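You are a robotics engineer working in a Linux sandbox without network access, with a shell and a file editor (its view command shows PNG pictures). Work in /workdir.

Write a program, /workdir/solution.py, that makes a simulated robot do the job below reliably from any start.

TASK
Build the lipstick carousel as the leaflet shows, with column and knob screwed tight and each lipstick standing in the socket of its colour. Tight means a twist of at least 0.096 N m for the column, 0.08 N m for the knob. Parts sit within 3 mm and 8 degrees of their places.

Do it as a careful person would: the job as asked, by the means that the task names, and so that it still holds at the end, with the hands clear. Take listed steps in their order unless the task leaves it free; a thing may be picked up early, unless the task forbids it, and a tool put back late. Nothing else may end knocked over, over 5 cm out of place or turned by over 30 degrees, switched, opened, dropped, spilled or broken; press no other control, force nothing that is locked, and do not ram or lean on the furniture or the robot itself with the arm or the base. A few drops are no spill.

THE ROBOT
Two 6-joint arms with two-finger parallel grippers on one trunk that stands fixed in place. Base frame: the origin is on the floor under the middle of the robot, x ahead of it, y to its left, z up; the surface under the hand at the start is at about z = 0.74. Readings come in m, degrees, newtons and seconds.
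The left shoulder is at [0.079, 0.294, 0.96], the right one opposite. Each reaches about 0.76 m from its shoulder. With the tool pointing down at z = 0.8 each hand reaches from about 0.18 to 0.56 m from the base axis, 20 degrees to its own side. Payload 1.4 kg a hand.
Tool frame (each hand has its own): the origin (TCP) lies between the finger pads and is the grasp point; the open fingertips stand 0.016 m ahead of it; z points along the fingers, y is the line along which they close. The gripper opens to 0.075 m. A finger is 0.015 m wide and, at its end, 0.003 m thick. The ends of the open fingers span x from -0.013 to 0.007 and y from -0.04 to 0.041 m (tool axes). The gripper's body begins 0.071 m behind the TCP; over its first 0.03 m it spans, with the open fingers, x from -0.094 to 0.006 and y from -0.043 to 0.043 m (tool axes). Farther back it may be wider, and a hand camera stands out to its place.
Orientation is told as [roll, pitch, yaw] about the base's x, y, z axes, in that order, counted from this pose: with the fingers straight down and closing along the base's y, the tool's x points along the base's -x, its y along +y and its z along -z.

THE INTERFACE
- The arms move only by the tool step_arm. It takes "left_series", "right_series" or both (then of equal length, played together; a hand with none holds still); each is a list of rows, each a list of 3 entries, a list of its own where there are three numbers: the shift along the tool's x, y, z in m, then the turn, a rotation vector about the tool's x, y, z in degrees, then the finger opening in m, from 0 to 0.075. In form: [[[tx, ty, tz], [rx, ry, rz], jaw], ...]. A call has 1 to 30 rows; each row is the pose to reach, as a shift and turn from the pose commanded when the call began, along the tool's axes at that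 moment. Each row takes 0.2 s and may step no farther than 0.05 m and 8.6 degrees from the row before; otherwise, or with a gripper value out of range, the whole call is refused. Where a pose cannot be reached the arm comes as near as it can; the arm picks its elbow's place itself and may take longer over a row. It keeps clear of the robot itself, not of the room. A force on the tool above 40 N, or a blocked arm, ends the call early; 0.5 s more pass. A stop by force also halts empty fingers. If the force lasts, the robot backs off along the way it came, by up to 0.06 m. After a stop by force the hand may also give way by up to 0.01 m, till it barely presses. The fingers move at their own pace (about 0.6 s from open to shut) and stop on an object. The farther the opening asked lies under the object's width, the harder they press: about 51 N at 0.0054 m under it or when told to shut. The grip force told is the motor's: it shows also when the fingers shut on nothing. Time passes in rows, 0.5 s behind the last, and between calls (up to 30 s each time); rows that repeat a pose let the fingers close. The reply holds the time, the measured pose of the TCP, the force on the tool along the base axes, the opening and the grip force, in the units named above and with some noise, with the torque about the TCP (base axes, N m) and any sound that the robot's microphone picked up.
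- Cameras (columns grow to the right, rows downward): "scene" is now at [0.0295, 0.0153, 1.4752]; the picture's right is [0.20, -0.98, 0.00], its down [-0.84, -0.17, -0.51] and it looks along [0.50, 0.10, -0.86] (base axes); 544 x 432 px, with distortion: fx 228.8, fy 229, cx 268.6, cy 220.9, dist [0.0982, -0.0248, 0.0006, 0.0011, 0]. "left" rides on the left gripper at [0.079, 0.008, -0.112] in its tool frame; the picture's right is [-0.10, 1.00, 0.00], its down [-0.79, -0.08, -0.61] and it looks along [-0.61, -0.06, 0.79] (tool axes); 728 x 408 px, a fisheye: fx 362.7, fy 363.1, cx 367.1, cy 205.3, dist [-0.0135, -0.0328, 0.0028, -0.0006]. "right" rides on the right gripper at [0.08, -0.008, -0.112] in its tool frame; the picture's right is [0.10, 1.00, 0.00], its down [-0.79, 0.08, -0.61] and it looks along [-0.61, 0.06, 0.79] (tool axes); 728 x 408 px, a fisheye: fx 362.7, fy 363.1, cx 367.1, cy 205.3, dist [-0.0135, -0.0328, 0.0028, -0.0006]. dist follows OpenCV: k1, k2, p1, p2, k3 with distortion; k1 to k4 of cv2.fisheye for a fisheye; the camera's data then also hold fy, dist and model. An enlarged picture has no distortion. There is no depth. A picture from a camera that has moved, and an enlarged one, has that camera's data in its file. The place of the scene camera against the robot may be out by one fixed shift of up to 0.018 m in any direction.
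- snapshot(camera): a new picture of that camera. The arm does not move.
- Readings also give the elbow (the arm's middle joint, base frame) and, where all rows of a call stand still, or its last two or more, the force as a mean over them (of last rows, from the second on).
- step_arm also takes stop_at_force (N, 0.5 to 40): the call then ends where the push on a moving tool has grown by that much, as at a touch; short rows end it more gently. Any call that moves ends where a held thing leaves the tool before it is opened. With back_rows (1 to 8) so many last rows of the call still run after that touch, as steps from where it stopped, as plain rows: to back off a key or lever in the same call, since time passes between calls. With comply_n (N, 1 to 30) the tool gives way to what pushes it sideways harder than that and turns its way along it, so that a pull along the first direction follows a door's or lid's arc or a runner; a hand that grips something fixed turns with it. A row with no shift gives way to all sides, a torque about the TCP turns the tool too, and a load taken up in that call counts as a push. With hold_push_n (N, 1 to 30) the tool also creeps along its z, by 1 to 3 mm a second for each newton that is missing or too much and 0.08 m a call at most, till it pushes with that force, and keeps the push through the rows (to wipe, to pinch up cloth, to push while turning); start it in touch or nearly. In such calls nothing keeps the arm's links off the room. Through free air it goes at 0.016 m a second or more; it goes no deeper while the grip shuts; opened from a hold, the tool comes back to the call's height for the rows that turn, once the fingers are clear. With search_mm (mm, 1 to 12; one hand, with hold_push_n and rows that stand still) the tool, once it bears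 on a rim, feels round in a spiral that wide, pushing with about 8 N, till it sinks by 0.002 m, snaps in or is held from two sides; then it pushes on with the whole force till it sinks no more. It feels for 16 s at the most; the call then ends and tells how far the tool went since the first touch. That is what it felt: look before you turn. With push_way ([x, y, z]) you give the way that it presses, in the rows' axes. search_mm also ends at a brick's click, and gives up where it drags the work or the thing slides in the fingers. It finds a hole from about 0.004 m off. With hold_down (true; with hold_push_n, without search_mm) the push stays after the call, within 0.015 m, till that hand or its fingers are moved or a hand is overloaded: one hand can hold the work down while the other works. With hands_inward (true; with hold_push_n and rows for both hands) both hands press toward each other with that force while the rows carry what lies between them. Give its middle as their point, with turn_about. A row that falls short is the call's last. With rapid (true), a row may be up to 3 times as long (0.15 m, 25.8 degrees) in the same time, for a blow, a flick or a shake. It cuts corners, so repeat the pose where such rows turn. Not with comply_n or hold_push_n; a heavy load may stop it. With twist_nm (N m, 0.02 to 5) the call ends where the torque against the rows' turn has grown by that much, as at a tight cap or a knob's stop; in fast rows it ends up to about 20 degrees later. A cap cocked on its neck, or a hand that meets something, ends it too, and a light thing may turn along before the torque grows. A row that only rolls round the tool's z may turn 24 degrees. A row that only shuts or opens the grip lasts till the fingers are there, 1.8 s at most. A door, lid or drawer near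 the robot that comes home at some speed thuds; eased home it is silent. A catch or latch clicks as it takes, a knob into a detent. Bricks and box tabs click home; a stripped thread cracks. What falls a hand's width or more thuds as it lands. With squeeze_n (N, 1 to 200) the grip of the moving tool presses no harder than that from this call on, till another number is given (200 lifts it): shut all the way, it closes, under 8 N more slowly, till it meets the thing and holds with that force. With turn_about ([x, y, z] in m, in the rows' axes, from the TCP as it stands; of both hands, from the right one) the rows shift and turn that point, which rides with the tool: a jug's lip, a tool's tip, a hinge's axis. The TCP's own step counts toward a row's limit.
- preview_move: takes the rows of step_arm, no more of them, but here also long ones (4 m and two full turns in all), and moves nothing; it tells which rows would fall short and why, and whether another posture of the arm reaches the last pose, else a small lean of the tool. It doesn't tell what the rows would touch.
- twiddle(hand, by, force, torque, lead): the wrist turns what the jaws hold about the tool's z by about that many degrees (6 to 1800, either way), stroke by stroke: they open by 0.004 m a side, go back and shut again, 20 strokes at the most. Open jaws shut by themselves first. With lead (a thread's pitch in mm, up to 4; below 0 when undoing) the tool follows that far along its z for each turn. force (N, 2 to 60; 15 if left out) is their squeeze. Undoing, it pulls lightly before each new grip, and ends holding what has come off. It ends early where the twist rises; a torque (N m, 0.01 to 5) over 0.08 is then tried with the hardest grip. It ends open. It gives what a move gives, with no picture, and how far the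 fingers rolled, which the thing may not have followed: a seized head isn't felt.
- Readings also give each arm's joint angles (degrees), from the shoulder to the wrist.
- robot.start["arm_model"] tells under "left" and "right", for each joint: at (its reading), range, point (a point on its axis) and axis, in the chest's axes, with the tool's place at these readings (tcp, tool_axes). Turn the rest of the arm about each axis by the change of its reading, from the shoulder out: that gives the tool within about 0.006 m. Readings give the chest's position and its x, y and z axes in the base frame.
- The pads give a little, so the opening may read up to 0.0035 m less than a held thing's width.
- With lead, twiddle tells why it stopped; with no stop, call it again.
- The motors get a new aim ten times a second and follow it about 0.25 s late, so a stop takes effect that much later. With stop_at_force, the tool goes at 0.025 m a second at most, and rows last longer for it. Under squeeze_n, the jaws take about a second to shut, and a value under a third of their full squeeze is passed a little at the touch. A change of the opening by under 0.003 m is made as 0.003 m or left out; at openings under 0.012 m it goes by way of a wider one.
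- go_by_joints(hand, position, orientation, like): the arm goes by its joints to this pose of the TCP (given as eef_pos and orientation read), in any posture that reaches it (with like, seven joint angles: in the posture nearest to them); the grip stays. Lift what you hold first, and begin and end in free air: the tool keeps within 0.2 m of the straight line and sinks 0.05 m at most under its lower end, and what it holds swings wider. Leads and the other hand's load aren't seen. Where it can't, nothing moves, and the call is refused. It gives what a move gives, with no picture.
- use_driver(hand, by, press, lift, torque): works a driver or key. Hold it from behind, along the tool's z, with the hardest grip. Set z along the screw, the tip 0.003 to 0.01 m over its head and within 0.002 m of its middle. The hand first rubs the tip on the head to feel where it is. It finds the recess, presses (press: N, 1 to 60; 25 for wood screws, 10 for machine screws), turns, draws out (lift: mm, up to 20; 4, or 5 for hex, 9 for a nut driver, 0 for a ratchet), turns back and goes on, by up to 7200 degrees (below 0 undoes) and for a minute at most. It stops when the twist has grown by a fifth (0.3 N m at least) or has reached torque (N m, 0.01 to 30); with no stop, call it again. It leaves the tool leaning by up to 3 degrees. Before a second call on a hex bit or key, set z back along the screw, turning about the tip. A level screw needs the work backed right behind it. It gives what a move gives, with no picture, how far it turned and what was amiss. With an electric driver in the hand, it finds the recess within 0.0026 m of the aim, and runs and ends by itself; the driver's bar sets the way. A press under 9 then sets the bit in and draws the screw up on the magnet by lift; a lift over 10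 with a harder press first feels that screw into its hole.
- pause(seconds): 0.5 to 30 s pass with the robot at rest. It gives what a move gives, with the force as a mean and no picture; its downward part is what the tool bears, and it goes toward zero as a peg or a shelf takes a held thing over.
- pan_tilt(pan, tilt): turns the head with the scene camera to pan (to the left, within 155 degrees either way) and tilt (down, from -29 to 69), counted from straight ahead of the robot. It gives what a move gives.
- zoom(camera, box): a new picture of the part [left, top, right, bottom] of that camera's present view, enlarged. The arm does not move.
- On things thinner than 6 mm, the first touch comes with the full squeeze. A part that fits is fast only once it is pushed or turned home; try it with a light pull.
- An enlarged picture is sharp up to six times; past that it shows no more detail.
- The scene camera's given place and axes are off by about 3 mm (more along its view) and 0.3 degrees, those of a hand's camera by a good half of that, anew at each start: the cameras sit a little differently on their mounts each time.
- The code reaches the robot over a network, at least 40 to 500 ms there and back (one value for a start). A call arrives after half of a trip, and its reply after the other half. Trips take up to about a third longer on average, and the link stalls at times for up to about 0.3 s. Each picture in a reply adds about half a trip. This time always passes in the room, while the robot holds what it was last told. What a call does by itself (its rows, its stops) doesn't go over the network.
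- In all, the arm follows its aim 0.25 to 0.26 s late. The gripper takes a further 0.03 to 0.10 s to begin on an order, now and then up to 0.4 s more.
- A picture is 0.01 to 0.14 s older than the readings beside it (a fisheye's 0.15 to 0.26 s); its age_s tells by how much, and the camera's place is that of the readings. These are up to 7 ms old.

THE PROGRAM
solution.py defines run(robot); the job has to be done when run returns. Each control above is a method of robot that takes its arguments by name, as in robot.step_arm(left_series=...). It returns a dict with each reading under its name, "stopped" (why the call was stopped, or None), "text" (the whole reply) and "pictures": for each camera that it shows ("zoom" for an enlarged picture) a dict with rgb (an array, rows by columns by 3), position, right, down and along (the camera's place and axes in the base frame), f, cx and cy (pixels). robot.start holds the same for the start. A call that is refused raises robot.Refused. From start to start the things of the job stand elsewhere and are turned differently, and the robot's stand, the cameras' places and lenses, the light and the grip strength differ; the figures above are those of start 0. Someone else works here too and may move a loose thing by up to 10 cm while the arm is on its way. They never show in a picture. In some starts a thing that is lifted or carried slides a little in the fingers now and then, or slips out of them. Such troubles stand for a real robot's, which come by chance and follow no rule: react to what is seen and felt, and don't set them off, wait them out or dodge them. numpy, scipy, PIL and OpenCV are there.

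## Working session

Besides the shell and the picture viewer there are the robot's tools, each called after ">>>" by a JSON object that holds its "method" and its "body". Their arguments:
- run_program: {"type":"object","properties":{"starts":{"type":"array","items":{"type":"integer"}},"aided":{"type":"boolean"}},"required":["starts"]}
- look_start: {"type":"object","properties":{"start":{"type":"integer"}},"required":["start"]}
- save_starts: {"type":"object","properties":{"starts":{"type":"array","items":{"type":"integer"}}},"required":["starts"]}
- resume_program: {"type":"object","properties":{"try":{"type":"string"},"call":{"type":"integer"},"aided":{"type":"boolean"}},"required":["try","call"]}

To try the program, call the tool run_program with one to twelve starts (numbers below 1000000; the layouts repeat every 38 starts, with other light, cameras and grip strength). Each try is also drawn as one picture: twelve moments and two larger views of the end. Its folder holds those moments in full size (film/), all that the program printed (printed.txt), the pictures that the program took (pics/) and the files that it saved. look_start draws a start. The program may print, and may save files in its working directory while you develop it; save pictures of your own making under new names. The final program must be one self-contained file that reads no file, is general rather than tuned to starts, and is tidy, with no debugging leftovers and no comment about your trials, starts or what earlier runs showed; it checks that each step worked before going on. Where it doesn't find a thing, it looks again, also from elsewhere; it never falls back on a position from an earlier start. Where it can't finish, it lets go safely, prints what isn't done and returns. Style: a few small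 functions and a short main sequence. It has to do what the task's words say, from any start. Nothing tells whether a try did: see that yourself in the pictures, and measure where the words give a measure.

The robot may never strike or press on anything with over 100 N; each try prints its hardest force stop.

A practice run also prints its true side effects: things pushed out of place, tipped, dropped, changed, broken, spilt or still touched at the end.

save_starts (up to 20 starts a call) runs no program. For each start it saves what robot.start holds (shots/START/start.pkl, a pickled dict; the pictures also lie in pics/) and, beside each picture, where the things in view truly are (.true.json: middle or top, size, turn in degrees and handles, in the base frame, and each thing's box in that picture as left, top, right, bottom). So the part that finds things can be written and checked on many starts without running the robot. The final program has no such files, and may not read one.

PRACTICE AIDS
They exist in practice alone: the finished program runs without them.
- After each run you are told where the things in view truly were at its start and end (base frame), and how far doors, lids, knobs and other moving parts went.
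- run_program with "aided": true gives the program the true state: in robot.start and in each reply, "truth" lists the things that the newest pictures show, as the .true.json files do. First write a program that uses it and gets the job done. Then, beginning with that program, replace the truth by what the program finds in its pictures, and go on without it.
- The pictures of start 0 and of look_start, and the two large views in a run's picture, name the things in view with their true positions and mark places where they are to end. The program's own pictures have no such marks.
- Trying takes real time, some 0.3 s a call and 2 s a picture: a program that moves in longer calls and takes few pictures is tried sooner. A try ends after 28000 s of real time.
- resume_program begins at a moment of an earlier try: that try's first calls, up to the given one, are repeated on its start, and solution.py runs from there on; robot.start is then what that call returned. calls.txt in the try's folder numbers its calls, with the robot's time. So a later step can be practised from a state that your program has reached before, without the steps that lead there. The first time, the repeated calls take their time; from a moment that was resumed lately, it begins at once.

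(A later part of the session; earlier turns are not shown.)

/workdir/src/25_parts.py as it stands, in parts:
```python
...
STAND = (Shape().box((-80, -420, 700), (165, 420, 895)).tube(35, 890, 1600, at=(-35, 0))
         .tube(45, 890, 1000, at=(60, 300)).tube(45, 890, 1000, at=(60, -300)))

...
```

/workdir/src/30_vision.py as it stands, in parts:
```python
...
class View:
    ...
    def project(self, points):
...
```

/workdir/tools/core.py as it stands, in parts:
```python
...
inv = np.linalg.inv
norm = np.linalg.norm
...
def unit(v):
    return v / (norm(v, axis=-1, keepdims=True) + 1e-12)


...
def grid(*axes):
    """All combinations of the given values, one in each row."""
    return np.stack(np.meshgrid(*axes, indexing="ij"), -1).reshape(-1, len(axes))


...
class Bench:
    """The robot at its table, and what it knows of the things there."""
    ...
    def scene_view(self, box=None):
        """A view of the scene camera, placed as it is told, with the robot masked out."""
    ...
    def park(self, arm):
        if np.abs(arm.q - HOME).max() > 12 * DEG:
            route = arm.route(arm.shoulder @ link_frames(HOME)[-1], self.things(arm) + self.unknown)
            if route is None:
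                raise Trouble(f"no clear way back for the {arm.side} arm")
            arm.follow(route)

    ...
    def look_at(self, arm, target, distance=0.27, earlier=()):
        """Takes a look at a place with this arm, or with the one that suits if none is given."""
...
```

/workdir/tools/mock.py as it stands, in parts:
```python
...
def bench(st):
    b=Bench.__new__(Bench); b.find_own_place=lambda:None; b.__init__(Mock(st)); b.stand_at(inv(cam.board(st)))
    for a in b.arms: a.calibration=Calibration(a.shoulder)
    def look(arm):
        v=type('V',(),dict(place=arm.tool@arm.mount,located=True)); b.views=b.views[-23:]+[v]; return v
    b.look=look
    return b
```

```bash
cd /workdir && cat src/30_vision.py src/40_gripper.py
```

```text
# ---------------------------------------------------------------- pictures

WOOD = np.array([0.22, 0.40])
# Each colour is a patch in the plane of log(red / green) and log(green / blue): the two ends
# of its middle line and its half width.
COLOURS = {
    "wood": ((0.21, 0.38), (0.28, 0.50), 0.06),
    "board": ((-0.08, 0.06), (-0.04, 0.12), 0.05),
    "white": ((0.05, 0.10), (0.10, 0.20), 0.05),
}


class View:
    """A picture with its lens and its place. The robot's own parts are masked out."""

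    def __init__(self, picture, place, cast=(0, 0)):
        self.lens = {key: value for key, value in picture.items() if key != "rgb"}
        self.rgb, self.place, self.cast = picture["rgb"], place, np.asarray(cast, np.float32)
        self.masked = np.zeros(self.rgb.shape[:2], np.uint8)
        self.fence = None
        self.maps = {}
        if picture.get("model") == "fisheye":
            cv2.circle(self.masked, (int(picture["cx"]), int(picture["cy"])), int(picture["f"] * 1.48),
                       1, int(picture["f"]))

    def project(self, points):
        x, y, z = np.moveaxis((points - self.place[:3, 3]) @ self.place[:3, :3], -1, 0)
        lens, k = self.lens, self.lens.get("dist")
        if lens.get("model") == "fisheye":
            r = np.hypot(x, y) + 1e-9
            t = np.minimum(np.arctan2(r, z), 1.3)
            scale = t * np.polyval([*k[::-1], 1], t * t) / r
            a, b = x * scale, y * scale
        else:
            a, b = x / np.maximum(z, 1e-3), y / np.maximum(z, 1e-3)
            if k is not None:
                r2 = np.minimum(a * a + b * b, 3.5)
                scale = np.polyval([k[4], k[1], k[0], 1], r2)
                a, b = (a * scale + 2 * k[2] * a * b + k[3] * (r2 + 2 * a * a),
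                        b * scale + 2 * k[3] * a * b + k[2] * (r2 + 2 * b * b))
        return np.stack([lens["f"] * a + lens["cx"], lens.get("fy", lens["f"]) * b + lens["cy"]], -1)

    def pick(self, image, pixels, outside=0, how=cv2.INTER_LINEAR):
        """The values of an image of this view's size at any array of pixel places."""
        flat = np.clip(pixels.reshape(-1, 2), -9, 9999).astype(np.float32)
        rows = np.pad(flat, ((0, 512 - len(flat) % 512), (0, 0))).reshape(-1, 512, 2)
        values = cv2.remap(image, rows, None, how, borderValue=outside)
        return values.reshape(-1, *image.shape[2:])[:len(flat)].reshape(pixels.shape[:-1] + image.shape[2:])

    def mask(self, outlines, margin):
        """Masks the convex hull of each set of points, widened by margin pixels."""
        for points in outlines:
            hull = cv2.convexHull(np.clip(self.project(points), -9999, 9999).round().astype(np.int32))
            cv2.fillConvexPoly(self.masked, hull, 1)
            cv2.polylines(self.masked, [hull], True, 1, 2 * margin + 1)

    def shows(self, points, pixels=None):
        """Which points are in the picture and not behind the robot."""
        pixels = self.project(points) if pixels is None else pixels
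        state = self.pick(self.masked, pixels, 2, cv2.INTER_NEAREST)
        if self.fence is None:
            return state == 0
        return state <= (points @ self.fence[:3] > self.fence[3])

    def pixel_size(self, point):
        return norm(point - self.place[:3, 3]) / self.lens["f"]

    def tint(self, rgb):
        log = np.log(np.maximum(rgb, 0) + 4, dtype=np.float32)
        return log[..., :2] - log[..., 1:] - self.cast

    def likeness(self, colour):
        """For each pixel, how well it has this colour, from 0 to 1."""
        if "tint" not in self.maps:
            self.maps["tint"] = self.tint(cv2.GaussianBlur(self.rgb.astype(np.float32), (0, 0), 1.0))
        if colour not in self.maps:
            self.maps[colour] = likeness(self.maps["tint"], colour)
        return self.maps[colour]


def likeness(tint, colour):
    start, end, width = (np.array(value, np.float32) for value in COLOURS[colour])
    share = np.clip((tint - start) @ (end - start) / ((end - start) ** 2).sum(), 0, 1)
    off = ((tint - start - share[..., None] * (end - start)) ** 2).sum(-1) / width ** 2
    return 1 / (1 + off ** 2)


def colour_cast(picture):
    """How far a camera's colours are off, judged by the wooden table."""
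    tint = View(picture, None).tint(cv2.blur(picture["rgb"], (5, 5)).astype(np.float32))
    tint = tint[picture["rgb"].mean(2) > 60] - WOOD
    cast = np.zeros(2)
    for reach in (0.14, 0.08, 0.05):
        near = norm(tint - cast, axis=1) < reach
        cast = np.median(tint[near], 0) if near.sum() > 500 else cast
    return cast


def find_edges(view, points, along, out, colours, reach):
    """Seeks each edge across its line, within reach pixels.

    Returns the unit normals, the pixels found and which of them are plain enough to use.
    """
    pixels = view.project(points)
    tangent = unit(view.project(points + along * 1e-4) - pixels)
    normal = tangent[:, ::-1] * [1, -1]
    normal *= np.sign(((view.project(points + out * 1e-4) - pixels) * normal).sum(1))[:, None]
    stride = max(0.5, reach / 10)
    steps = np.arange(-reach - 5 * stride, reach + 5.01 * stride, stride)
    places = pixels[:, None] + steps[:, None] * normal[:, None]
    image = view.rgb.astype(np.float32)
    rgb = sum(view.pick(image, places + k * tangent[:, None], how=cv2.INTER_CUBIC) for k in (-1, 0, 1)) / 3
    rgb = ndimage.gaussian_filter1d(rgb, 1.0, axis=1)
    level = rgb.mean((1, 2))[:, None, None] + 15
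    fall = (rgb[:, 3:-5] - rgb[:, 5:-3]) / level
    tint = view.tint(rgb)
    strength, trust = norm(fall, axis=2) / 1.7, np.ones(fall.shape[:2])
    for colour in set(colours):
        rows = colours == colour
        if colour in ("bright", "dark"):
            strength[rows] = fall[rows].mean(2) * (1 if colour == "bright" else -1)
        elif colour == "vivid":
            strength[rows] = (np.ptp(rgb[rows, 3:-5], axis=2) - np.ptp(rgb[rows, 5:-3], axis=2)) / level[rows, 0]
        elif colour == "board":
            strength[rows] = fall[rows] @ [-2.5, 1.5, 1.0]
        elif colour != "any":
            match = likeness(tint[rows], colour)
            trust[rows] = 0.1 + 0.9 * match[:, :-8] * (1 - 0.7 * match[:, 8:])
    steps, rows = steps[4:-4], np.arange(len(points))
    peak = (strength[:, 1:-1] >= strength[:, :-2]) & (strength[:, 1:-1] >= strength[:, 2:])
    score = (np.sqrt(np.maximum(strength, 0)) * trust * np.exp(-0.5 * (steps / reach) ** 2))[:, 1:-1] * peak
    best = score.argmax(1) + 1
    before, top, after = (strength[rows, best + k] for k in (-1, 0, 1))
    offset = steps[best] + stride * np.clip((before - after) / np.minimum(2 * (before + after - 2 * top), -1e-9), -1, 1)
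    found = pixels + offset[:, None] * normal
    plain = (score.max(1) > 0.04) & (top > 0.025) & view.shows(points, found)
    return normal, found, plain


class Fit:
    """The pose that lays a shape's edges on those in the views, near a guess with a covariance.

    share is the part of the edges in sight that the pictures bear out, count their number, and
    info what they tell about a twist of the pose.
    """

    def __init__(self, shape, guess, doubt, views, hiders=(), reach=6 * MM, start=None):
        self.shape, self.pose = shape, guess if start is None else start
        for step in (1, 0.6, 0.35, 0.2, 0.1, 0):
            if step in (1, 0.2):
                edges = [self.edges_in(view, hiders) for view in views]
            matches = [self.match(view, *edge, reach * step) for view, edge in zip(views, edges)]
            for _ in range(3):
                self.info, pull, self.count = map(sum, zip(*(self.weigh(*match) for match in matches)))
                self.doubt = inv(self.info + inv(doubt))
                self.pose = nudge(self.pose, self.doubt @ (pull - np.linalg.solve(doubt, gap(guess, self.pose))))
        self.total = sum(len(edge[0]) for edge in edges)
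        self.share = self.count / max(self.total, 8)

    def edges_in(self, view, hiders):
        T, eye = self.pose, view.place[:3, 3]
        size = norm(T[:3, 3] - eye) / view.lens["f"]
        points, along, out, colours = self.shape.edges(carry(inv(T), eye), np.clip(5 * size, 1.2 * MM, 4 * MM))
        keep = view.shows(carry(T, points))
        keep[keep] = in_sight(eye, carry(T, (points + 0.5 * MM * out)[keep]), [(self.shape, T), *hiders])
        return points[keep], along[keep], out[keep], colours[keep]

    def match(self, view, points, along, out, colours, reach):
        if not len(points):
            return view, points, np.zeros((0, 2)), np.zeros((0, 2)), 1.0, 1.0
        there, turn = carry(self.pose, points), self.pose[:3, :3].T
        size = np.median(norm(there - view.place[:3, 3], axis=1)) / view.lens["f"]
        noise = np.hypot(0.3, 0.12 * MM / size)
        reach = np.clip(reach / size, 5 * noise, 40)
        normal, found, plain = find_edges(view, there, along @ turn, out @ turn, colours, reach)
        return view, points[plain], normal[plain], found[plain], noise, max(1.3 * noise, reach / 5)

    def weigh(self, view, points, normal, found, noise, slack):
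        there = carry(self.pose, points)
        pixels = view.project(there)
        miss = ((found - pixels) * normal).sum(1)
        slope = np.stack([((view.project(there + 1e-5 * e) - pixels) * normal).sum(1) / 1e-5 for e in (X, Y, Z)], 1)
        jacobian = np.hstack([np.cross(there - self.pose[:3, 3], slope), slope])
        weight = 1 / (1 + (miss / slack) ** 2) / slack ** 2 / (2 + len(points) / 60)
        return (jacobian.T * weight) @ jacobian, (jacobian.T * weight) @ miss, (np.abs(miss) < 2.2 * noise).sum()


def climb(score, guess, doubt, rounds=8, count=300):
    """The pose near a guess that scores best, by drawing from a narrowing cloud of poses."""
    middle, cloud = np.zeros(6), doubt
    for _ in range(rounds):
        twists = RANDOM.multivariate_normal(middle, cloud, count, method="cholesky")
        far = (twists @ inv(doubt) * twists).sum(1)
        best = twists[np.argsort(0.002 * far - score(nudge(guess, twists)))[:count // 10]]
        cloud = 0.3 * cloud + 0.7 * (best - middle).T @ (best - middle) / len(best)
        middle = best.mean(0)
    return nudge(guess, middle)


def peaks(places, scores, count, apart):
    """The indices of the best scores whose places lie apart."""
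    scores, found = scores.astype(float), []
    while len(found) < count and np.isfinite(scores).any():
        found.append(scores.argmax())
        scores[norm(places - places[found[-1]], axis=1) < apart] = -np.inf
    return found


def agreement(view, patches, poses):
    """How well, at each pose, the view has the colour of each patch (points, colour, weight)."""
    total = 0
    for points, colour, weight in patches:
        there = carry(poses, points)
        pixels = view.project(there)
        match = view.pick(view.likeness(colour), pixels)
        total = total + weight * ((match - 0.4) * view.shows(there, pixels)).sum(-1)
    return total


def board_patches():
    """Points on and round the board with the colours that they should have."""
    flat = np.vstack([grid([-135, -112, -104, -96, -88, -65, 0, 65, 88, 96, 104, 112, 135], range(-375, 376, 25), [0]),
                      grid(range(-90, 91, 20), [-425, -402, -394, -386, -378, 378, 386, 394, 402, 425], [0])]) * MM
    on = (np.abs(flat[:, 0]) < 0.1) & (np.abs(flat[:, 1]) < 0.39)
    top = np.vstack([flat[on], 68 * MM * circle(30), 76 * MM * circle(30)])
    top = top[BOARD.distance(top + 6 * MM * Z) > 5 * MM]
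    foot = np.vstack([radius * MM * circle(30) for radius in (30, 46, 55)]) + 14 * MM * Z
    holders = np.vstack([13 * MM * circle(10) + np.r_[at, 8] * MM for at in HOLDERS])
    return [(top, "board", 1 / 300), (flat[~on] + TABLE * Z / 2, "wood", 1 / 300),
            (foot, "white", 1 / 150), (holders, "white", 1 / 200)]


BOARD_PATCHES = board_patches()


def locate_camera(view, doubt, hiders=()):
    """Corrects a view's place by the board that it shows. doubt is about the camera's own place.

    Returns what the picture told about that place, or None if it did not show the board well.
    """
    to_board = repivot(-view.place[:3, 3])
    doubt = to_board @ doubt @ to_board.T
    looseness = np.sqrt(np.trace(doubt[3:, 3:]))
    starts, least = [HERE], 30
    if looseness > 6 * MM:
        starts += [climb(lambda poses: agreement(view, BOARD_PATCHES, poses), HERE, doubt, 10) for _ in range(3)]
        least = 120
    fits = [Fit(BOARD, HERE, doubt, [view], hiders, np.clip(2 * looseness, 3 * MM, 6 * MM), start) for start in starts]
    best = max(fits, key=lambda fit: fit.count)
    if best.share < 0.45 or best.count < least:
        return None
    view.place = inv(best.pose) @ view.place
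    return to_board.T @ best.info @ to_board


def find_board(view):
    """The board's pose in the robot's frame from a view of the scene camera, or None."""
    def score(poses):
        return agreement(view, BOARD_PATCHES, poses)

    x, y, yaw = grid(np.arange(0.28, 0.7, 0.025), np.arange(-0.35, 0.36, 0.035), np.arange(-70, 71, 7) * DEG).T
    guesses = shift(x, y, 0.752) @ spin(Z, yaw)
    scores, fits = np.concatenate([score(some) for some in np.array_split(guesses, 20)]), []
    for guess in guesses[peaks(guesses[:, :3, 3], scores, 4, 0.06)]:
        guess = climb(score, guess, spread([0.3 * DEG, 0.3 * DEG, 4 * DEG], [20 * MM, 25 * MM, 10 * MM]))
        fits.append(Fit(BOARD, guess, spread([0.3 * DEG, 0.3 * DEG, 1 * DEG], 10 * MM), [view], reach=10 * MM))
    best = max(fits, key=lambda fit: fit.count * fit.share)
    foot_seen = view.shows(carry(best.pose, 60 * MM * circle(20))).mean() > 0.5
    return best.pose if best.share > 0.4 and best.count > 100 and foot_seen else None
# ---------------------------------------------------------------- the gripper's shape

OPEN = 75 * MM
TIP = 16 * MM
# A finger in slices, in millimetres: the tool's z, its x from and to, and its thickness.
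FINGER = np.array([(16, -6, 6, 2.7), (-12, -31, 6, 7.5), (-43, -58, 6, 20.5), (-60, -94, 6, 26), (-80, -94, 6, 29)])


def gripper_outlines(opening):
    """Sets of points in the tool's frame whose convex hulls cover the gripper."""
    outlines = [grid([-94, -40, 8], np.linspace(-45, 45, 7), [-64, -95]) * MM]
    for side in (-1, 1):
        rings = [grid([low, high], [0, thick], [z]) * MM for z, low, high, thick in FINGER]
        rings = [(ring + opening / 2 * Y) * [1, side, 1] for ring in rings]
        outlines += [np.vstack([a, (a + b) / 2, b]) for a, b in zip(rings, rings[1:])]
    return outlines


def gripper_balls(opening):
    """Balls that fill the gripper and its camera, in the tool's frame."""
    balls = []
    for z in (14.5, 9, 3, -4, -12, -21, -31, -42, -54, -66):
        low, high, thick = (np.interp(-z, -FINGER[:, 0], column) for column in FINGER.T[1:])
        for x in np.linspace(low + thick / 2, high - thick / 2, int(2 + (high - low - thick) / (4 + thick / 2))):
            balls += [(x, side * (opening / MM + thick) / 2, z, thick / 2) for side in (-1, 1)]
    wide = max(43, opening / MM / 2 + 30) - 14
    balls += [(x, y, -81, 15) for x, y in grid(np.linspace(-81, -6, 5), np.linspace(-wide, wide, 5))]
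    balls += [(x, side * (opening / MM / 2 + 14), z, 8) for x, z in ((-72, -57), (-86, -63)) for side in (-1, 1)]
    balls += [(-44, 0, z, 33) for z in (-110, -135, -165)]
    balls += [(x, 0, -126, 18) for x in (0, 22, 44, 66)] + [(87, 0, -123, 25)]
    return np.array(balls) * MM


def hand_view(picture, tool, mount, opening, cast):
    """The view of a hand's camera, with the gripper masked out."""
    view = View(picture, tool @ mount, cast)
    view.mask([carry(tool, points) for points in gripper_outlines(opening)], int(2 + picture["f"] / 150))
    view.fence = np.r_[tool[:3, 0], tool[:3, 0] @ tool[:3, 3] + 7 * MM]
    return view


def true_mount(pictures, mount):
    """The camera's place on the gripper, corrected by the outline of the wide open fingers."""
    outline = Shape()
    for side in (-1, 1):
        for start, end, out in (((6, 40.4, 13), (6, 44.4, -9), Y), ((6, 46.7, -16), (6, 58.8, -45), Y),
                                ((-9, 37.2, 12), (-50, 39.65, -34), -Y), ((4, 37.7, 16), (-4, 37.6, 16), -Y)):
            outline.line(np.multiply(start, (1, side, 1)), np.multiply(end, (1, side, 1)), side * out, "dark")
    views = [View(picture, mount) for picture in pictures]
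    fit = Fit(outline, np.eye(4), spread(0.17 * DEG, 2 * MM), views, reach=4 * MM)
    return inv(fit.pose) @ mount if fit.share > 0.5 else mount
```

```bash
cd /workdir && cat src/45_kinematics.py src/50_arm.py
```

```text
# ---------------------------------------------------------------- the arm's geometry

DOWN = spin(Y, np.pi)
SHOULDERS = {"left": shift(0.06, 0.3, 0.96), "right": shift(0.06, -0.3, 0.96)}
AXES = [Z, Y, Y, Y, X, Z]
LINKS = np.array([(0, 0, 0), (20, 0, 0), (0, 0, 264), (245, 0, 60), (0, 0, -74), (0, 0, 0)]) * MM
WRIST = np.array([-44, 0, -166.3]) * MM
LIMITS = np.array([(-120, 120), (-85, 112), (-66, 81), (-170, -9), (-72, 72), (-110, 110)]) * DEG
# Balls that fill the arm: the link, the place in it and the radius.
ARM_BALLS = np.array([(1, 0, 0, z, 42) for z in (110, 160, 210)] + [(2, 0, 0, 0, 52), (2, 20, 0, 55, 48)]
                     + [(2, x, 0, 60, 36) for x in (70, 115, 160, 205)]
                     + [(3, 0, 0, 0, 42), (3, 35, 0, -35, 36), (3, 45, 0, -74, 38)])


def link_frames(q):
    """The frames of the six links and of the tool, told from the shoulder."""
    frames = [np.eye(4)]
    for joint, (axis, link) in enumerate(zip(AXES, LINKS)):
        frames.append(frames[-1] @ pose(np.multiply.outer(q[..., joint], axis), link))
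    return frames[1:] + [frames[-1] @ DOWN @ pose(at=-WRIST)]


def joints_for(T):
    """The joint angles for tool poses told from the shoulder."""
    x, y, z = np.moveaxis(carry(T, WRIST), -1, 0)
    pan = np.arctan2(y, x)
    R = spin(Z, -pan) @ T @ DOWN
    pitch = np.arctan2(R[..., 0, 2], R[..., 2, 2])
    lean = -np.arcsin(np.clip(R[..., 1, 2], -1, 1))
    roll = np.arctan2(R[..., 1, 0], R[..., 1, 1])
    out = np.hypot(x, y) - LINKS[1, 0] - LINKS[4, 2] * np.sin(pitch)
    up = z - LINKS[4, 2] * np.cos(pitch)
    upper, fore = norm(LINKS[2]), norm(LINKS[3])
    bend = np.arccos(np.clip((out ** 2 + up ** 2 - upper ** 2 - fore ** 2) / (2 * upper * fore), -1, 1))
    shoulder = np.arctan2(out, up) - np.arctan2(fore * np.sin(bend), upper + fore * np.cos(bend))
    elbow = bend - np.arctan2(LINKS[3, 0], LINKS[3, 2])
    return np.stack([pan, shoulder, elbow, pitch - shoulder - elbow, lean, roll], -1)


def joint_room(q):
    """How far the joint that is nearest to its limit is from it; below 0 beyond it."""
    return np.minimum(q - LIMITS[:, 0], LIMITS[:, 1] - q).min(-1)


def arm_centres(q):
    """Where the middles of the arm's balls are, told from the shoulder."""
    frames = link_frames(q)
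    return np.stack([carry(frames[ball[0]], ball[1:4] * MM) for ball in ARM_BALLS], -2)


class Calibration:
    """A Kalman filter that learns where a tool truly is for given readings of the motors.

    Its state: six joint offsets, the sag of three joints, the first joint's play, and twists of
    the shoulder, of the tool and of a small rest that changes as the arm moves on.
    """

    DOUBT = np.r_[np.r_[[1.0] * 3, [2.5] * 3, [0.6] * 3, 0.03, [0.4] * 3] * DEG, [12 * MM] * 3,
                  [0.08 * DEG] * 3, 1 * MM, 1 * MM, 3 * MM, [0.09 * DEG] * 3, [0.55 * MM] * 3]
    PLAY = 0.1 * DEG

    def __init__(self, shoulder):
        self.shoulder, self.state, self.doubt = shoulder, np.zeros(28), np.diag(self.DOUBT ** 2)
        self.play = 0.0

    def tool(self, q, state=None):
        state = self.state if state is None else state
        offsets, sag, play, base, tool, rest = np.split(state, [6, 9, 10, 16, 22], -1)
        out = np.stack([norm(T[..., :2, 3], axis=-1) for T in link_frames(q)], -1)
        q = q + offsets
        q[..., 1:4] += sag * (out[..., 6:] - out[..., 1:4]) / 0.3
        q[..., 0] -= (self.PLAY + play[..., 0]) * self.play
        T = nudge(self.shoulder, base) @ link_frames(q)[-1] @ pose(tool[..., :3], tool[..., 3:])
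        return nudge(T, rest)

    def reading_for(self, T, rounds=6):
        """The poses, told from the shoulder, that the motors read when the tool is truly at T."""
        reading = inv(self.shoulder) @ T
        for _ in range(rounds):
            q = joints_for(reading)
            reading = link_frames(q)[-1] @ inv(self.tool(q)) @ T
        return reading

    def slope(self, q):
        return gap(self.tool(q), self.tool(q, self.state + 1e-5 * np.eye(28))).T / 1e-5

    def tool_doubt(self, q):
        slope = self.slope(q)
        return slope @ self.doubt @ slope.T

    def moved(self, way):
        """Takes note that the joints went through these angles."""
        steps = np.diff(way, axis=0)
        for turn in steps[:, 0]:
            self.play = np.clip(self.play + turn / self.PLAY, -1, 1)
        kept = np.r_[np.ones(22), np.full(6, np.exp(-0.05 - norm(steps, axis=1).sum() / 0.8))]
        self.doubt = np.outer(kept, kept) * self.doubt + np.diag((1 - kept ** 2) * self.DOUBT ** 2)
        self.state = kept * self.state

    def learn(self, q, seen, info):
        """Takes in a pose of the tool that a picture gave, with what it tells about each twist."""
        before = self.state
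        for _ in range(3):
            slope = self.slope(q)
            gain = self.doubt @ slope.T @ np.linalg.solve(info @ slope @ self.doubt @ slope.T + np.eye(6), info)
            self.state = before + gain @ (gap(self.tool(q), seen) + slope @ (self.state - before))
        self.doubt = self.doubt - gain @ slope @ self.doubt
        self.doubt = (self.doubt + self.doubt.T) / 2
# ---------------------------------------------------------------- moving an arm

HOME = np.array([0, -25, 22, -17, 0, 0]) * DEG
STRIDES = np.array([0.4, 0.4, 0.35, 0.25, 0.2, 0.12])
LAG = np.r_[[2 * DEG] * 3, [6 * MM] * 3]


def camera_place(picture):
    place = pose(at=picture["position"])
    place[:3, :3] = Rotation.from_matrix(np.column_stack([picture[key] for key in ("right", "down", "along")])).as_matrix()
    return place


class Arm:
    """One arm with its gripper and camera. Poses given to it are true ones, in the board's frame."""

    def __init__(self, robot, side):
        self.robot, self.side, self.read = robot, side, None
        self.calibration, self.shoulder = Calibration(SHOULDERS[side]), SHOULDERS[side]
        self.take_in(robot.start)
        self.aim, self.opening = self.read, OPEN
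        self.part, self.grip = None, None
        picture = robot.start["pictures"][side]
        self.told_mount = inv(SHOULDERS[side] @ self.read) @ camera_place(picture)
        self.mount, self.cast = true_mount([picture], self.told_mount), colour_cast(picture)

    def take_in(self, reply, way=()):
        """Keeps the readings of a reply. way holds the poses that the motors were led through."""
        read = pose(at=reply[self.side + "_eef_pos"])
        read[:3, :3] = Rotation.from_euler("xyz", reply[self.side + "_orientation"], degrees=True).as_matrix()
        read = inv(SHOULDERS[self.side]) @ read @ DOWN
        q = joints_for(read)
        if self.read is not None:
            passed = [p for p in map(joints_for, way) if abs(p[0] - q[0]) > 1 * DEG]
            self.calibration.moved([self.q, *passed, q])
        self.read, self.q, self.reply = read, q, reply
        self.width = reply[self.side + "_gripper_width"]

    @property
    def tool(self):
        return self.calibration.tool(self.q)

    def joints(self, tools):
        return joints_for(inv(self.shoulder) @ tools)

    def drive(self, tools, rest=1, **options):
        """Leads the tool through poses, one in each row. Returns whether the call was stopped."""
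        return self.lead(self.calibration.reading_for(np.asarray(tools)), rest, **options)

    def lead(self, readings, rest=1, **options):
        lag = np.clip(gap(self.read, self.aim), -LAG, LAG)
        aims = [self.aim]
        for aim in nudge(readings, lag):
            aims += list(between(aims[-1], aim, 45 * MM, 8 * DEG))
        aims = np.array(aims[1:] + [aims[-1]] * rest)
        for batch in np.array_split(aims, -(-len(aims) // 30)):
            rows = [[twist[3:].tolist(), (twist[:3] / DEG).tolist(), float(self.opening)]
                    for twist in gap(HERE, inv(self.aim) @ batch)]
            reply = self.robot.step_arm(**{self.side + "_series": rows}, **options)
            self.take_in(reply, () if reply["stopped"] else batch)
            self.aim = self.read if reply["stopped"] else batch[-1]
            if reply["stopped"]:
                return True
        return False

    def move(self, tool, step=15 * MM, **options):
        """Moves the tool along a straight line."""
        return self.drive(between(self.tool, tool, step), **options)

    def settle(self, tool, within=0.5 * MM, tries=4):
        """Makes up for the joints' friction till the tool is at this pose."""
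        for _ in range(tries):
            off = gap(self.tool, tool)
            if max(norm(off[3:]), 0.06 * norm(off[:3])) < within:
                break
            self.move(tool)

    def jaws(self, opening, rest=2, **options):
        self.opening = float(np.clip(opening, 0, OPEN))
        rows = [[[0, 0, 0], [0, 0, 0], self.opening]] * (1 + rest)
        self.take_in(self.robot.step_arm(**{self.side + "_series": rows}, **options))

    def balls(self):
        """The gripper as it is now with what it holds, in the tool's frame."""
        balls = gripper_balls(max(self.width, self.opening))
        if self.part:
            skin = self.part.kind.skin.copy()
            skin[:, :3] = carry(inv(self.grip), skin[:, :3])
            balls = np.vstack([balls, skin])
        return balls

    def body(self):
        """The whole arm as it stands, as a thing."""
        hand, tool = self.balls(), self.tool
        centres = np.vstack([carry(self.shoulder, arm_centres(self.joints(tool))), carry(tool, hand[:, :3])])
        return Shape().of_balls(np.column_stack([centres, np.r_[ARM_BALLS[:, 4] * MM, hand[:, 3]]])), HERE

    def room(self, tools, things, balls, most=30 * MM):
        """How far arm and balls stay clear of things with the tool at each pose."""
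        centres, radii = carry(self.shoulder, arm_centres(self.joints(tools))), ARM_BALLS[:, 4] * MM
        links = (clearance(centres, things, most + radii) - radii).min(-1)
        camera = carry(tools, self.mount[:3, 3] - 10 * MM * Z)[..., None, :]
        itself = (norm(centres[..., :7, :] - camera, axis=-1) - radii[:7]).min(-1) - 28 * MM
        return np.minimum(np.minimum(links, itself), room_for(balls, tools, things, most))

    def reach(self, tools):
        """How far the joints, true and as read, are from their limits with the tool at each pose."""
        room = joint_room(self.joints(tools))
        near = room > 0
        if near.any():
            readings = self.calibration.reading_for(tools[near], 2)
            room[near] = np.minimum(room[near], joint_room(joints_for(readings)) + 4 * DEG)
        return room

    def route(self, tool, things, margin=22 * MM):
        """Joint angles between which the arm can go straight to a pose, or None."""
        ends, balls = self.joints(np.array([self.tool, tool])), self.balls()

        def room(q):
            return self.room(self.shoulder @ link_frames(q)[-1], things, balls)

        def free(q):
            need = room_at_ends - 1 * MM + 0.1 * cdist(q * STRIDES, ends * STRIDES)
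            return room(q) >= np.minimum(need.min(1), margin)

        room_at_ends = room(ends)
        for scatter in (0.04, 0.08, 0.15, 0.25):
            mixed = ends[0] + np.outer(RANDOM.uniform(0, 1, 70), ends[1] - ends[0])
            mixed[:20] = np.repeat(ends, 10, 0)
            lifted = nudge(link_frames(mixed)[-1], RANDOM.normal(0, scatter / 2, (70, 6)) * [4, 4, 4, 0.6, 0.6, 1])
            nodes = joints_for(shift(z=scatter) @ lifted)
            nodes = np.clip(nodes, LIMITS[:, 0], LIMITS[:, 1])
            nodes = np.vstack([ends, nodes[free(nodes)]])
            cost, known = cdist(nodes * STRIDES, nodes * STRIDES) + 0.02, set()
            for _ in range(60):
                length, before = dijkstra(cost, indices=1, return_predecessors=True)
                if not np.isfinite(length[0]):
                    break
                path = [0]
                while path[-1] != 1:
                    path.append(before[path[-1]])
                for a, b in set(zip(path, path[1:])) - known:
                    if not free(np.linspace(nodes[a], nodes[b], int(2 + cost[a, b] / 0.01))).all():
                        cost[a, b] = cost[b, a] = np.inf
                        break
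                    known.add((a, b))
                else:
                    return nodes[path]
        return None

    def follow(self, route):
        """Goes from one set of joint angles to the next, slowing down at each."""
        way = []
        for a, b in zip(route, route[1:]):
            count = int(2 + max(norm((b - a) * STRIDES) / 0.03, np.abs(b - a).max() / (5.5 * DEG)))
            share = np.arange(1, count + 1) / count
            way += list(a + np.outer(share - np.sin(2 * np.pi * share) / 12, b - a))
        if self.drive(self.shoulder @ link_frames(np.array(way))[-1], rest=2):
            raise Trouble(f"the {self.side} arm was stopped on its way: {self.reply['stopped']}")

    def picture(self, box=None):
        """A view from the hand's camera, placed as the motors tell."""
        for _ in range(3):
            if box is None:
                picture = self.robot.snapshot(camera=self.side)["pictures"][self.side]
            else:
                picture = self.robot.zoom(camera=self.side, box=box)["pictures"]["zoom"]
            moved = gap(SHOULDERS[self.side] @ self.read @ self.told_mount, camera_place(picture))
            if norm(moved[3:]) < 0.6 * MM:
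                break
            self.take_in(self.robot.pause(seconds=0.5))
        return hand_view(picture, self.tool, self.mount, self.width, self.cast)

    def locate(self, view, hiders):
        """Learns from the board in a view of its own camera where the tool truly is."""
        to_camera = repivot((view.place - self.tool)[:3, 3])
        info = locate_camera(view, 1.5 * to_camera @ self.calibration.tool_doubt(self.q) @ to_camera.T, hiders)
        if info is not None:
            self.calibration.learn(self.q, view.place @ inv(self.mount), 4 * to_camera.T @ info @ to_camera)
        view.place = self.tool @ self.mount
        return info is not None
```

```bash
cd /workdir && cat src/60_bench.py tools/mock.py tools/x_survey.py tools/dev.py tools/build.py
```

```text
# ---------------------------------------------------------------- the work place

UNKNOWN_PARTS = (Shape().box((-235, -560, -12), (300, 560, 95)), HERE)
UNKNOWN_LEAFLET = (Shape().box((0, -450, -300), (330, 450, 0)), shift(0.12, 0, 0) @ spin(Y, -48 * DEG))


class Bench:
    """The robot at its table, and what it knows of the things there."""

    def __init__(self, robot):
        self.robot, self.arms = robot, [Arm(robot, "left"), Arm(robot, "right")]
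        self.base, self.leaflet, self.parts, self.views = HERE, UNKNOWN_LEAFLET, [], []
        self.unknown = [UNKNOWN_PARTS]
        for arm in self.arms:
            arm.follow([arm.q, HOME])
        self.find_own_place()

    def other(self, arm):
        return self.arms[arm is self.arms[0]]

    def things(self, arm=None, but=()):
        """All that an arm has to keep clear of, or that may hide something from its camera."""
        things = [(BOARD, HERE), (ROOM, HERE), (STAND, self.base), self.leaflet]
        things += [(part.kind.shape, part.pose) for part in self.parts if part.rests and part not in but]
        return things + [other.body() for other in self.arms if other is not arm and other not in but]

    def scene_view(self, box=None):
        """A view of the scene camera, placed as it is told, with the robot masked out."""
        if box is None:
            picture = self.robot.snapshot(camera="scene")["pictures"]["scene"]
        else:
            picture = self.robot.zoom(camera="scene", box=box)["pictures"]["zoom"]
        view = View(picture, self.base @ camera_place(picture), colour_cast(picture))
        for arm in self.arms:
            balls = arm.body()[0].balls
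            view.mask(balls[:, None, :3] + (balls[:, None, 3:] + 10 * MM) * circle(8) @ view.place[:3, :3].T, 0)
        view.mask([carry(self.base, grid([-0.08, 0.18], np.linspace(-0.43, 0.43, 5), [0.89]))], 0)
        return view

    def stand_at(self, base):
        self.base = base
        for arm in self.arms:
            arm.shoulder = base @ SHOULDERS[arm.side]

    def find_own_place(self):
        """Finds the board with the scene camera, then with each hand's camera."""
        for gaze in (None, None, (0, 55), (-25, 55), (25, 55)):
            if gaze and "head pan, tilt" in self.robot.start:
                self.robot.pan_tilt(pan=gaze[0], tilt=gaze[1])
            board = find_board(self.scene_view())
            if board is not None:
                break
        else:
            raise Trouble("the board is not to be seen")
        self.stand_at(inv(frame(Z, board[:3, 3], board[:3, 0])))
        offsets = []
        for arm in self.arms:
            self.calibrate(arm)
            offsets.append((arm.tool - arm.shoulder @ arm.read)[:3, 3])
        self.stand_at(pose(at=0.8 * np.mean(offsets, 0)) @ self.base)

    def calibrate(self, arm):
        """Learns anew where an arm truly is, from two looks at the foot."""
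        arm.calibration, seen = Calibration(arm.shoulder), []
        for _ in range(6):
            view = self.look_at(arm, [0, -0.04, 0], 0.33, self.views[-2:])
            seen.append(view.located)
            if seen[-2:] == [True, True]:
                return
            if seen[-2:] == [True, False]:
                arm.calibration = Calibration(arm.shoulder)
        raise Trouble(f"the {arm.side} camera does not find the board")

    def travel(self, arm, tool):
        """Brings a tool to a pose by a way that is clear; the other arm makes room if need be."""
        other = self.other(arm)
        if not other.part:
            self.park(other)
        route = arm.route(tool, self.things(arm) + self.unknown)
        if route is None:
            raise Trouble(f"no clear way for the {arm.side} arm")
        arm.follow(route)

    def park(self, arm):
        if np.abs(arm.q - HOME).max() > 12 * DEG:
            route = arm.route(arm.shoulder @ link_frames(HOME)[-1], self.things(arm) + self.unknown)
            if route is None:
                raise Trouble(f"no clear way back for the {arm.side} arm")
            arm.follow(route)

    def look(self, arm):
        """A view of a hand's camera, placed by the board if that is in it."""
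        view = arm.picture()
        held = [(arm.part.kind.shape, arm.tool @ inv(arm.grip))] if arm.part else []
        view.located = arm.locate(view, self.things(arm)[2:] + held)
        self.views = self.views[-23:] + [view]
        return view

    def outlooks(self, arm, target, distance, earlier=()):
        """The tool's pose for the best look at a place, from a new side, and its merit."""
        around, steep = grid(np.arange(24) * 15 * DEG, np.arange(10, 56, 9) * DEG).T
        tools = pose(at=target) @ spin(Z, around) @ DOWN @ spin(Y, 21 * DEG - steep)
        tools = tools @ pose(at=distance * spin(Y, -21 * DEG)[:3, 2] * -1 - arm.mount[:3, 3])
        tools = tools[arm.reach(tools) > 2 * DEG]
        things = self.things(arm, but=self.arms)
        tools = tools[arm.room(tools, things + self.unknown, arm.balls()) > 25 * MM]
        if not len(tools):
            return -9, None
        eyes = carry(tools, arm.mount[:3, 3])
        ways = unit(eyes - target)
        sight = clearance(target + ways[:, None] * np.linspace(0.05, 0.2, 12)[:, None], things).min(1)
        merit = 10 * sight - np.abs(np.arccos(ways[:, 2]) - 28 * DEG) - norm((arm.joints(tools) - arm.q) * STRIDES, axis=1)
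        for view in earlier:
            merit -= np.exp(-(norm(ways - unit(view.place[:3, 3] - target), axis=1) / 0.4) ** 2)
        return merit.max(), tools[merit.argmax()]

    def look_at(self, arm, target, distance=0.27, earlier=()):
        """Takes a look at a place with this arm, or with the one that suits if none is given."""
        free = [arm] if arm else [arm for arm in self.arms if not arm.part]
        for farther in (1, 1.2, 1.45):
            options = [(*self.outlooks(arm, np.array(target), distance * farther, earlier), arm) for arm in free]
            _, tool, arm = max(options, key=lambda option: option[0])
            if tool is not None:
                self.travel(arm, tool)
                return self.look(arm)
        raise Trouble("no outlook on that place")
from dev import *
class Mock:
    """Ideal kinematics, no pictures."""
    def __init__(s,st):
        s.start=pickle.load(open(f'/workdir/shots/{st}/start.pkl','rb')); s.T={h:readpose(s.start,h) for h in ('left','right')}; s.w={'left':.075,'right':.075}; s.t=0
    def reply(s):
        r=dict(stopped=None,clock=s.t,text='')
        for h,T in s.T.items():
            r[h+'_eef_pos']=T[:3,3].tolist(); r[h+'_orientation']=Rotation.from_matrix(T[:3,:3]@R0).as_euler('xyz',degrees=True).tolist(); r[h+'_gripper_width']=s.w[h]
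        return r
    def step_arm(s,**kw):
        for h in s.T:
            rows=kw.get(h+'_series')
            if rows:
                s.T[h]=s.T[h]@pose(np.radians(rows[-1][1]),rows[-1][0]); s.w[h]=rows[-1][2]; s.t+=0.2*len(rows)+0.8
        return s.reply()
def bench(st):
    b=Bench.__new__(Bench); b.find_own_place=lambda:None; b.__init__(Mock(st)); b.stand_at(inv(cam.board(st)))
    for a in b.arms: a.calibration=Calibration(a.shoulder)
    def look(arm):
        v=type('V',(),dict(place=arm.tool@arm.mount,located=True)); b.views=b.views[-23:]+[v]; return v
    b.look=look
    return b
import pickle, time
def run(robot):
    t=time.process_time()
    bench=Bench(robot); log=dict(truth=robot.start.get('truth'),base=bench.base)
    first=list(bench.views); bench.views=[]
    for x,y in ((-.12,-.2),(-.12,-.4),(.11,-.4),(.11,-.2),(.11,0),(-.12,0),(-.12,.2),(-.12,.4),(.11,.4),(.11,.2)):
        try:
            arm=bench.arms[y<0 or (y==0 and x>0)]
            bench.look_at(arm,[x,y,0],0.29)
        except Trouble as e: print('trouble',x,y,e)
    for arm in bench.arms: bench.park(arm)
    views=first+bench.views
    sv=bench.scene_view(); scenes=[sv]
    for y in (-.33,0,.33):
        u=sv.project(grid([-.22,.26],[y-.22,y+.22],[0])); box=np.clip(np.r_[u.min(0),u.max(0)],0,[543,431]*2)
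        scenes.append(bench.scene_view([int(b) for b in box]))
    for v in views+scenes: v.maps={}
    log.update(views=[vars(v) for v in views],scenes=[vars(v) for v in scenes],cal=[vars(a.calibration) for a in bench.arms])
    pickle.dump(log,open('survey.pkl','wb'))
    print(''.join('o' if v.located else '-' for v in views),'cpu',round(time.process_time()-t,1),'board',inv(bench.base)[:3,3].round(3))
import sys; sys.path.insert(0,'/workdir/tools')
import pickle, json, time, glob
from core import *
import core
import cam
np.set_printoptions(linewidth=200,suppress=True,precision=2)
R0=np.diag([-1.,1,-1])
def readpose(r,h):
    T=pose(at=r[h+'_eef_pos']); T[:3,:3]=Rotation.from_euler('xyz',r[h+'_orientation'],degrees=True).as_matrix()@R0; return T
def draw(view,things,sc=1,im=None,hiders=(),col=(0,255,0),gamma=0.7):
    if im is None:
        im=cv2.resize((255*(view.rgb/255.)**gamma).astype(np.uint8),None,fx=sc,fy=sc,interpolation=cv2.INTER_CUBIC)
    for shape,T in things:
        f=Fit.__new__(Fit); f.shape=shape; f.pose=T
        P=f.edges_in(view,hiders)[0]
        for u in view.project(carry(T,P)): cv2.circle(im,tuple(np.round(((u+0.5)*sc-0.5)*16).astype(int).tolist()),12,col,-1,cv2.LINE_AA,4)
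    return im
def sheet(ims,cols,out='/workdir/view/a.png'):
    h=max(i.shape[0] for i in ims); w=max(i.shape[1] for i in ims); rows=-(-len(ims)//cols); M=np.zeros((rows*h,cols*w,3),np.uint8)
    for k,i in enumerate(ims): M[k//cols*h:k//cols*h+i.shape[0],k%cols*w:k%cols*w+i.shape[1]]=i
    cv2.imwrite(out,M[:,:,::-1])
def section(view,c,half,z0,z1,k=10,axis=Z,step=5):
    c=np.array(c,float)*MM; u=unit(np.cross(axis,view.place[:3,3]-c))
    zs=np.arange(z1,z0,-1/k); rs=np.arange(-half,half,1/k)
    P=c+rs[None,:,None]*MM*u+zs[:,None,None]*MM*axis
    im=view.pick(view.rgb,view.project(P),how=cv2.INTER_CUBIC).astype(np.float32); im=(255*np.clip(im/np.percentile(im,99.5),0,1)**0.8).astype(np.uint8)
    for z in range(int(np.ceil(z0/step)*step),int(z1),step):
        r=min(int(round((z1-z)*k)),len(zs)-1); im[r,::5]=(0,255,255); cv2.putText(im,str(z),(0,r),0,0.4,(0,255,255))
    for x in range(int(np.ceil(-half/step)*step),int(half),step):
        q=int(round((x+half)*k)); im[::5,q]=(0,255,255); cv2.putText(im,str(x),(q,10),0,0.35,(0,255,255))
    return im
def calibrate(make,p0,groups,prior,rounds=4,reach=4,sig=2.0,hiders=lambda g:()):
    """groups: list of (views, pose); each group's pose is free within prior. Fits the parameters."""
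    from scipy.optimize import least_squares
    names=list(p0); p=np.array([p0[k] for k in names],float); start=p.copy(); mk=lambda p: make(**dict(zip(names,p)))
    poses=[g[1] for g in groups]
    for it in range(rounds):
        H=np.eye(len(p))/sig**2; b=(start-p)/sig**2; sh=mk(p); alts=[mk(p+1e-3*e) for e in np.eye(len(p))]; res=[]; shares=[]
        for gi,g in enumerate(groups):
            f=Fit(sh,g[1],prior,g[0],hiders(g),(2 if it else 4)*MM,poses[gi]); poses[gi]=T=f.pose; shares.append(f.share)
            if f.share<0.25: continue
            A=[];B=[];m=[]
            for v in g[0]:
                eye=carry(inv(T),v.place[:3,3]); size=v.pixel_size(T[:3,3]); pitch=np.clip(5*size,1.2*MM,4*MM)
                P,al,out,col=sh.edges(eye,pitch); keep=v.shows(carry(T,P))
                keep[keep]=in_sight(v.place[:3,3],carry(T,(P+0.5*MM*out)[keep]),[(sh,T),*hiders(g)])
                if keep.sum()<3: continue
                noise=np.hypot(0.3,0.12*MM/size); R=T[:3,:3].T; W=carry(T,P[keep])
                n,found,ok=find_edges(v,W,al[keep]@R,out[keep]@R,col[keep],max(reach*(1.5 if it==0 else 1),1.2*MM/size)); u=v.project(W); ms=((found-u)*n).sum(1)
                Jp=[]
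                for a in alts:
                    P2=a.edges(eye,pitch)[0]
                    Jp.append(((v.project(carry(T,P2[keep]))-u)*n).sum(1)/1e-3 if len(P2)==len(P) else 0*ms)
                sl=np.stack([((v.project(W+1e-5*e)-u)*n).sum(1)/1e-5 for e in (X,Y,Z)],1); Jt=np.hstack([np.cross(W-T[:3,3],sl),sl])
                sk=noise*(4 if it<rounds/2 else 1.5); w=ok/np.sqrt(1+(ms/sk)**2)/sk/2
                A.append(np.array(Jp).T*w[:,None]); B.append(Jt*w[:,None]); m.append(ms*w); res+=list(np.abs(ms[ok])*size/MM)
            if not A: continue
            A=np.vstack(A);B=np.vstack(B);m=np.concatenate(m); C=inv(B.T@B+inv(prior)); bt=B.T@m-inv(prior)@gap(g[1],T)
            H+=A.T@A-A.T@B@C@B.T@A; b+=A.T@m-A.T@B@C@bt
        p=p+np.linalg.solve(H,b)
    print('median miss mm',np.median(res).round(3),'share',np.percentile(shares,[10,50,90]),{k:(round(float(v),2),round(float(s),2)) for k,v,s in zip(names,p,np.sqrt(np.diag(inv(H))))})
    return mk(p),poses
import glob,sys,os
os.chdir('/workdir')
parts=[open(f).read().strip('\n') for f in sorted(glob.glob('src/[0-9]*.py'))]
code='\n\n\n'.join(parts)+'\n'
open('tools/core.py','w').write(code)
compile(code,'core.py','exec')
if len(sys.argv)>1:
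    if sys.argv[1]=='final': open('solution.py','w').write(code)
    else: open('solution.py','w').write(code+'\n\n'+open(sys.argv[1]).read())
print(len(code.splitlines()),'lines')
```

```bash
cd /workdir && sed -i 's/\.tube(45, 890, 1000, at=(60, 300))\.tube(45, 890, 1000, at=(60, -300)))/.tube(45, 890, 975, at=(60, 300)).tube(45, 890, 975, at=(60, -300)))/' src/25_parts.py && python3 tools/build.py tools/x_survey.py && export PYTHONPATH=$PYTHONPATH:/workdir/tools OMP_NUM_THREADS=1 && cat > /tmp/t1.py <<'E'
from mock import *
for st in list(range(20)):
    t=time.process_time()
    try:
        b=bench(st); s=''
        for arm in b.arms: 
            for _ in range(2): b.look_at(arm,[0,-0.04,0],0.33,b.views[-2:])
        for x,y in ((-.12,-.2),(-.12,-.4),(.11,-.4),(.11,-.2),(.11,0),(-.12,0),(-.12,.2),(-.12,.4),(.11,.4),(.11,.2)):
            try:
                arm=b.arms[y<0 or (y==0 and x>0)]
                v=b.look_at(arm,[x,y,0],0.29); s+=' %.2f/%d'%(norm(v.place[:3,3]-[x,y,0]),np.degrees(np.arccos(unit(v.place[:3,3]-[x,y,0])[2])))
            except Trouble as e: s+=' X'+str(e)[3:8]
        for arm in b.arms: b.park(arm)
        print(st,inv(b.base)[:2,3],s,'t',round(b.robot.t),'cpu',round(time.process_time()-t,1))
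    except Trouble as e: print(st,e)
E
python3 /tmp/t1.py
```

```text
1081 lines
0 [0.43 0.09]  0.29/28 0.29/28 0.29/36 0.29/37 0.35/46 0.29/28 0.29/28 0.29/28 0.29/37 0.29/28 t 81 cpu 0.5
1 [0.48 0.04]  0.29/28 0.29/27 0.29/37 0.29/37 0.35/46 0.29/28 0.29/28 0.29/28 0.29/37 0.29/37 t 77 cpu 0.5
2 [0.38 0.04]  0.29/28 0.29/28 0.29/27 0.29/28 0.29/37 0.29/28 0.29/28 0.29/28 0.29/28 0.29/28 t 85 cpu 0.5
3 [0.38 0.14]  0.29/28 0.29/28 0.29/28 0.29/28 0.35/46 0.29/28 0.29/28 0.29/28 0.29/36 0.29/28 t 83 cpu 0.5
4 [0.48 0.04]  0.29/28 0.29/27 0.29/37 0.29/37 0.35/46 0.29/28 0.29/28 0.29/28 0.29/37 0.29/37 t 77 cpu 0.5
5 [ 0.38 -0.01]  0.29/28 0.29/28 0.29/27 0.29/28 0.29/37 0.29/28 0.29/27 0.29/28 0.29/28 0.29/28 t 81 cpu 0.5
6 [0.48 0.04]  0.29/28 0.29/27 0.29/37 0.29/37 0.35/46 0.29/28 0.29/28 0.29/28 0.29/37 0.29/37 t 78 cpu 0.5
7 [ 0.44 -0.17]  0.29/10 Xoutlo 0.29/28 0.29/27 0.29/28 0.29/28 0.29/27 0.29/37 0.42/55 0.35/55 t 78 cpu 0.5
8 [0.38 0.09]  0.29/28 0.29/28 0.29/28 0.29/27 0.29/37 0.29/28 0.29/28 0.29/28 0.29/37 0.29/28 t 86 cpu 0.5
9 [0.48 0.09]  0.29/28 0.29/28 0.29/37 0.29/37 0.35/46 0.29/28 0.29/28 0.29/28 0.29/37 0.29/37 t 82 cpu 0.5
10 [0.43 0.14]  0.29/28 0.29/28 0.29/37 0.29/37 0.35/46 0.29/28 0.29/28 0.29/28 0.29/37 0.29/28 t 80 cpu 0.5
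11 [0.53 0.09]  0.29/28 0.29/28 0.29/37 0.35/46 0.35/55 0.29/28 0.29/28 0.29/28 0.35/46 0.29/37 t 82 cpu 0.5
12 [0.43 0.09]  0.29/28 0.29/28 0.29/36 0.29/37 0.35/46 0.29/28 0.29/28 0.29/28 0.29/37 0.29/28 t 81 cpu 0.5
13 [0.38 0.09]  0.29/28 0.29/28 0.29/28 0.29/27 0.29/37 0.29/28 0.29/28 0.29/28 0.29/37 0.29/28 t 84 cpu 0.5
14 [0.43 0.09]  0.29/28 0.29/28 0.29/37 0.29/37 0.35/46 0.29/28 0.29/28 0.29/28 0.29/37 0.29/28 t 81 cpu 0.5
15 [ 0.48 -0.01]  0.29/28 0.29/28 0.29/36 0.29/37 0.35/46 0.29/28 0.29/28 0.29/28 0.29/36 0.29/37 t 81 cpu 0.5
16 [0.48 0.14]  0.29/28 0.29/28 0.29/37 0.29/37 0.35/55 0.29/28 0.29/28 0.29/28 0.29/37 0.29/37 t 80 cpu 0.5
17 [0.38 0.04]  0.29/28 0.29/28 0.29/27 0.29/28 0.29/37 0.29/28 0.29/27 0.29/28 0.29/28 0.29/28 t 85 cpu 0.5
18 [ 0.38 -0.01]  0.29/28 0.29/28 0.29/27 0.29/28 0.29/37 0.29/28 0.29/27 0.29/28 0.29/28 0.29/28 t 81 cpu 0.5
19 [0.38 0.09]  0.29/28 0.29/28 0.29/28 0.29/27 0.29/37 0.29/28 0.29/28 0.29/28 0.29/36 0.29/28 t 85 cpu 0.5
```

View /workdir/start0/pics/000_scene.png

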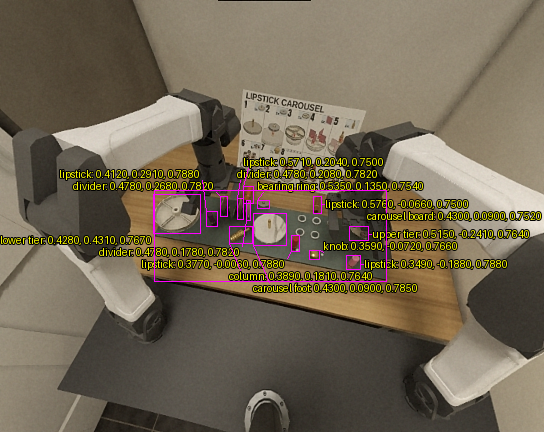

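```bash
cd /workdir && cat > tools/x_survey.py <<'E'
import pickle, time
class Spy:
    def __init__(s,r): s.r=r; s.start=r.start; s.Refused=r.Refused; s.truths=[]
    def __getattr__(s,n):
        f=getattr(s.r,n)
        def g(**kw):
            r=f(**kw)
            if n in('snapshot','zoom'): s.truths.append(r.get('truth'))
            return r
        return g
def run(robot):
    t=time.process_time(); robot=Spy(robot)
    bench=Bench(robot); log=dict(truth=robot.start.get('truth'),base=bench.base)
    first=list(bench.views); bench.views=[]
    for x,y in ((-.12,-.2),(-.12,-.4),(.11,-.4),(.11,-.2),(.11,0),(-.12,0),(-.12,.2),(-.12,.4),(.11,.4),(.11,.2)):
        try:
            arm=bench.arms[y<0 or (y==0 and x>0)]
            bench.look_at(arm,[x,y,0],0.29)
        except Trouble as e: print('trouble',x,y,e)
    for arm in bench.arms: bench.park(arm)
    views=first+bench.views
    sv=bench.scene_view(); scenes=[sv]
    for y in (-.33,0,.33):
        u=sv.project(grid([-.22,.26],[y-.22,y+.22],[0])); box=np.clip(np.r_[u.min(0),u.max(0)],0,[543,431]*2)
        try: scenes.append(bench.scene_view([int(b) for b in box]))
        except robot.Refused as e: print(e)
    for v in views+scenes: v.maps={}
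    log.update(views=[vars(v) for v in views],scenes=[vars(v) for v in scenes],cal=[vars(a.calibration) for a in bench.arms],truths=robot.truths)
    pickle.dump(log,open('survey.pkl','wb'))
    print(''.join('o' if v.located else '-' for v in views),'cpu',round(time.process_time()-t,1),'board',inv(bench.base)[:3,3].round(3))
E
python3 tools/build.py tools/x_survey.py
```

```text
1081 lines
```

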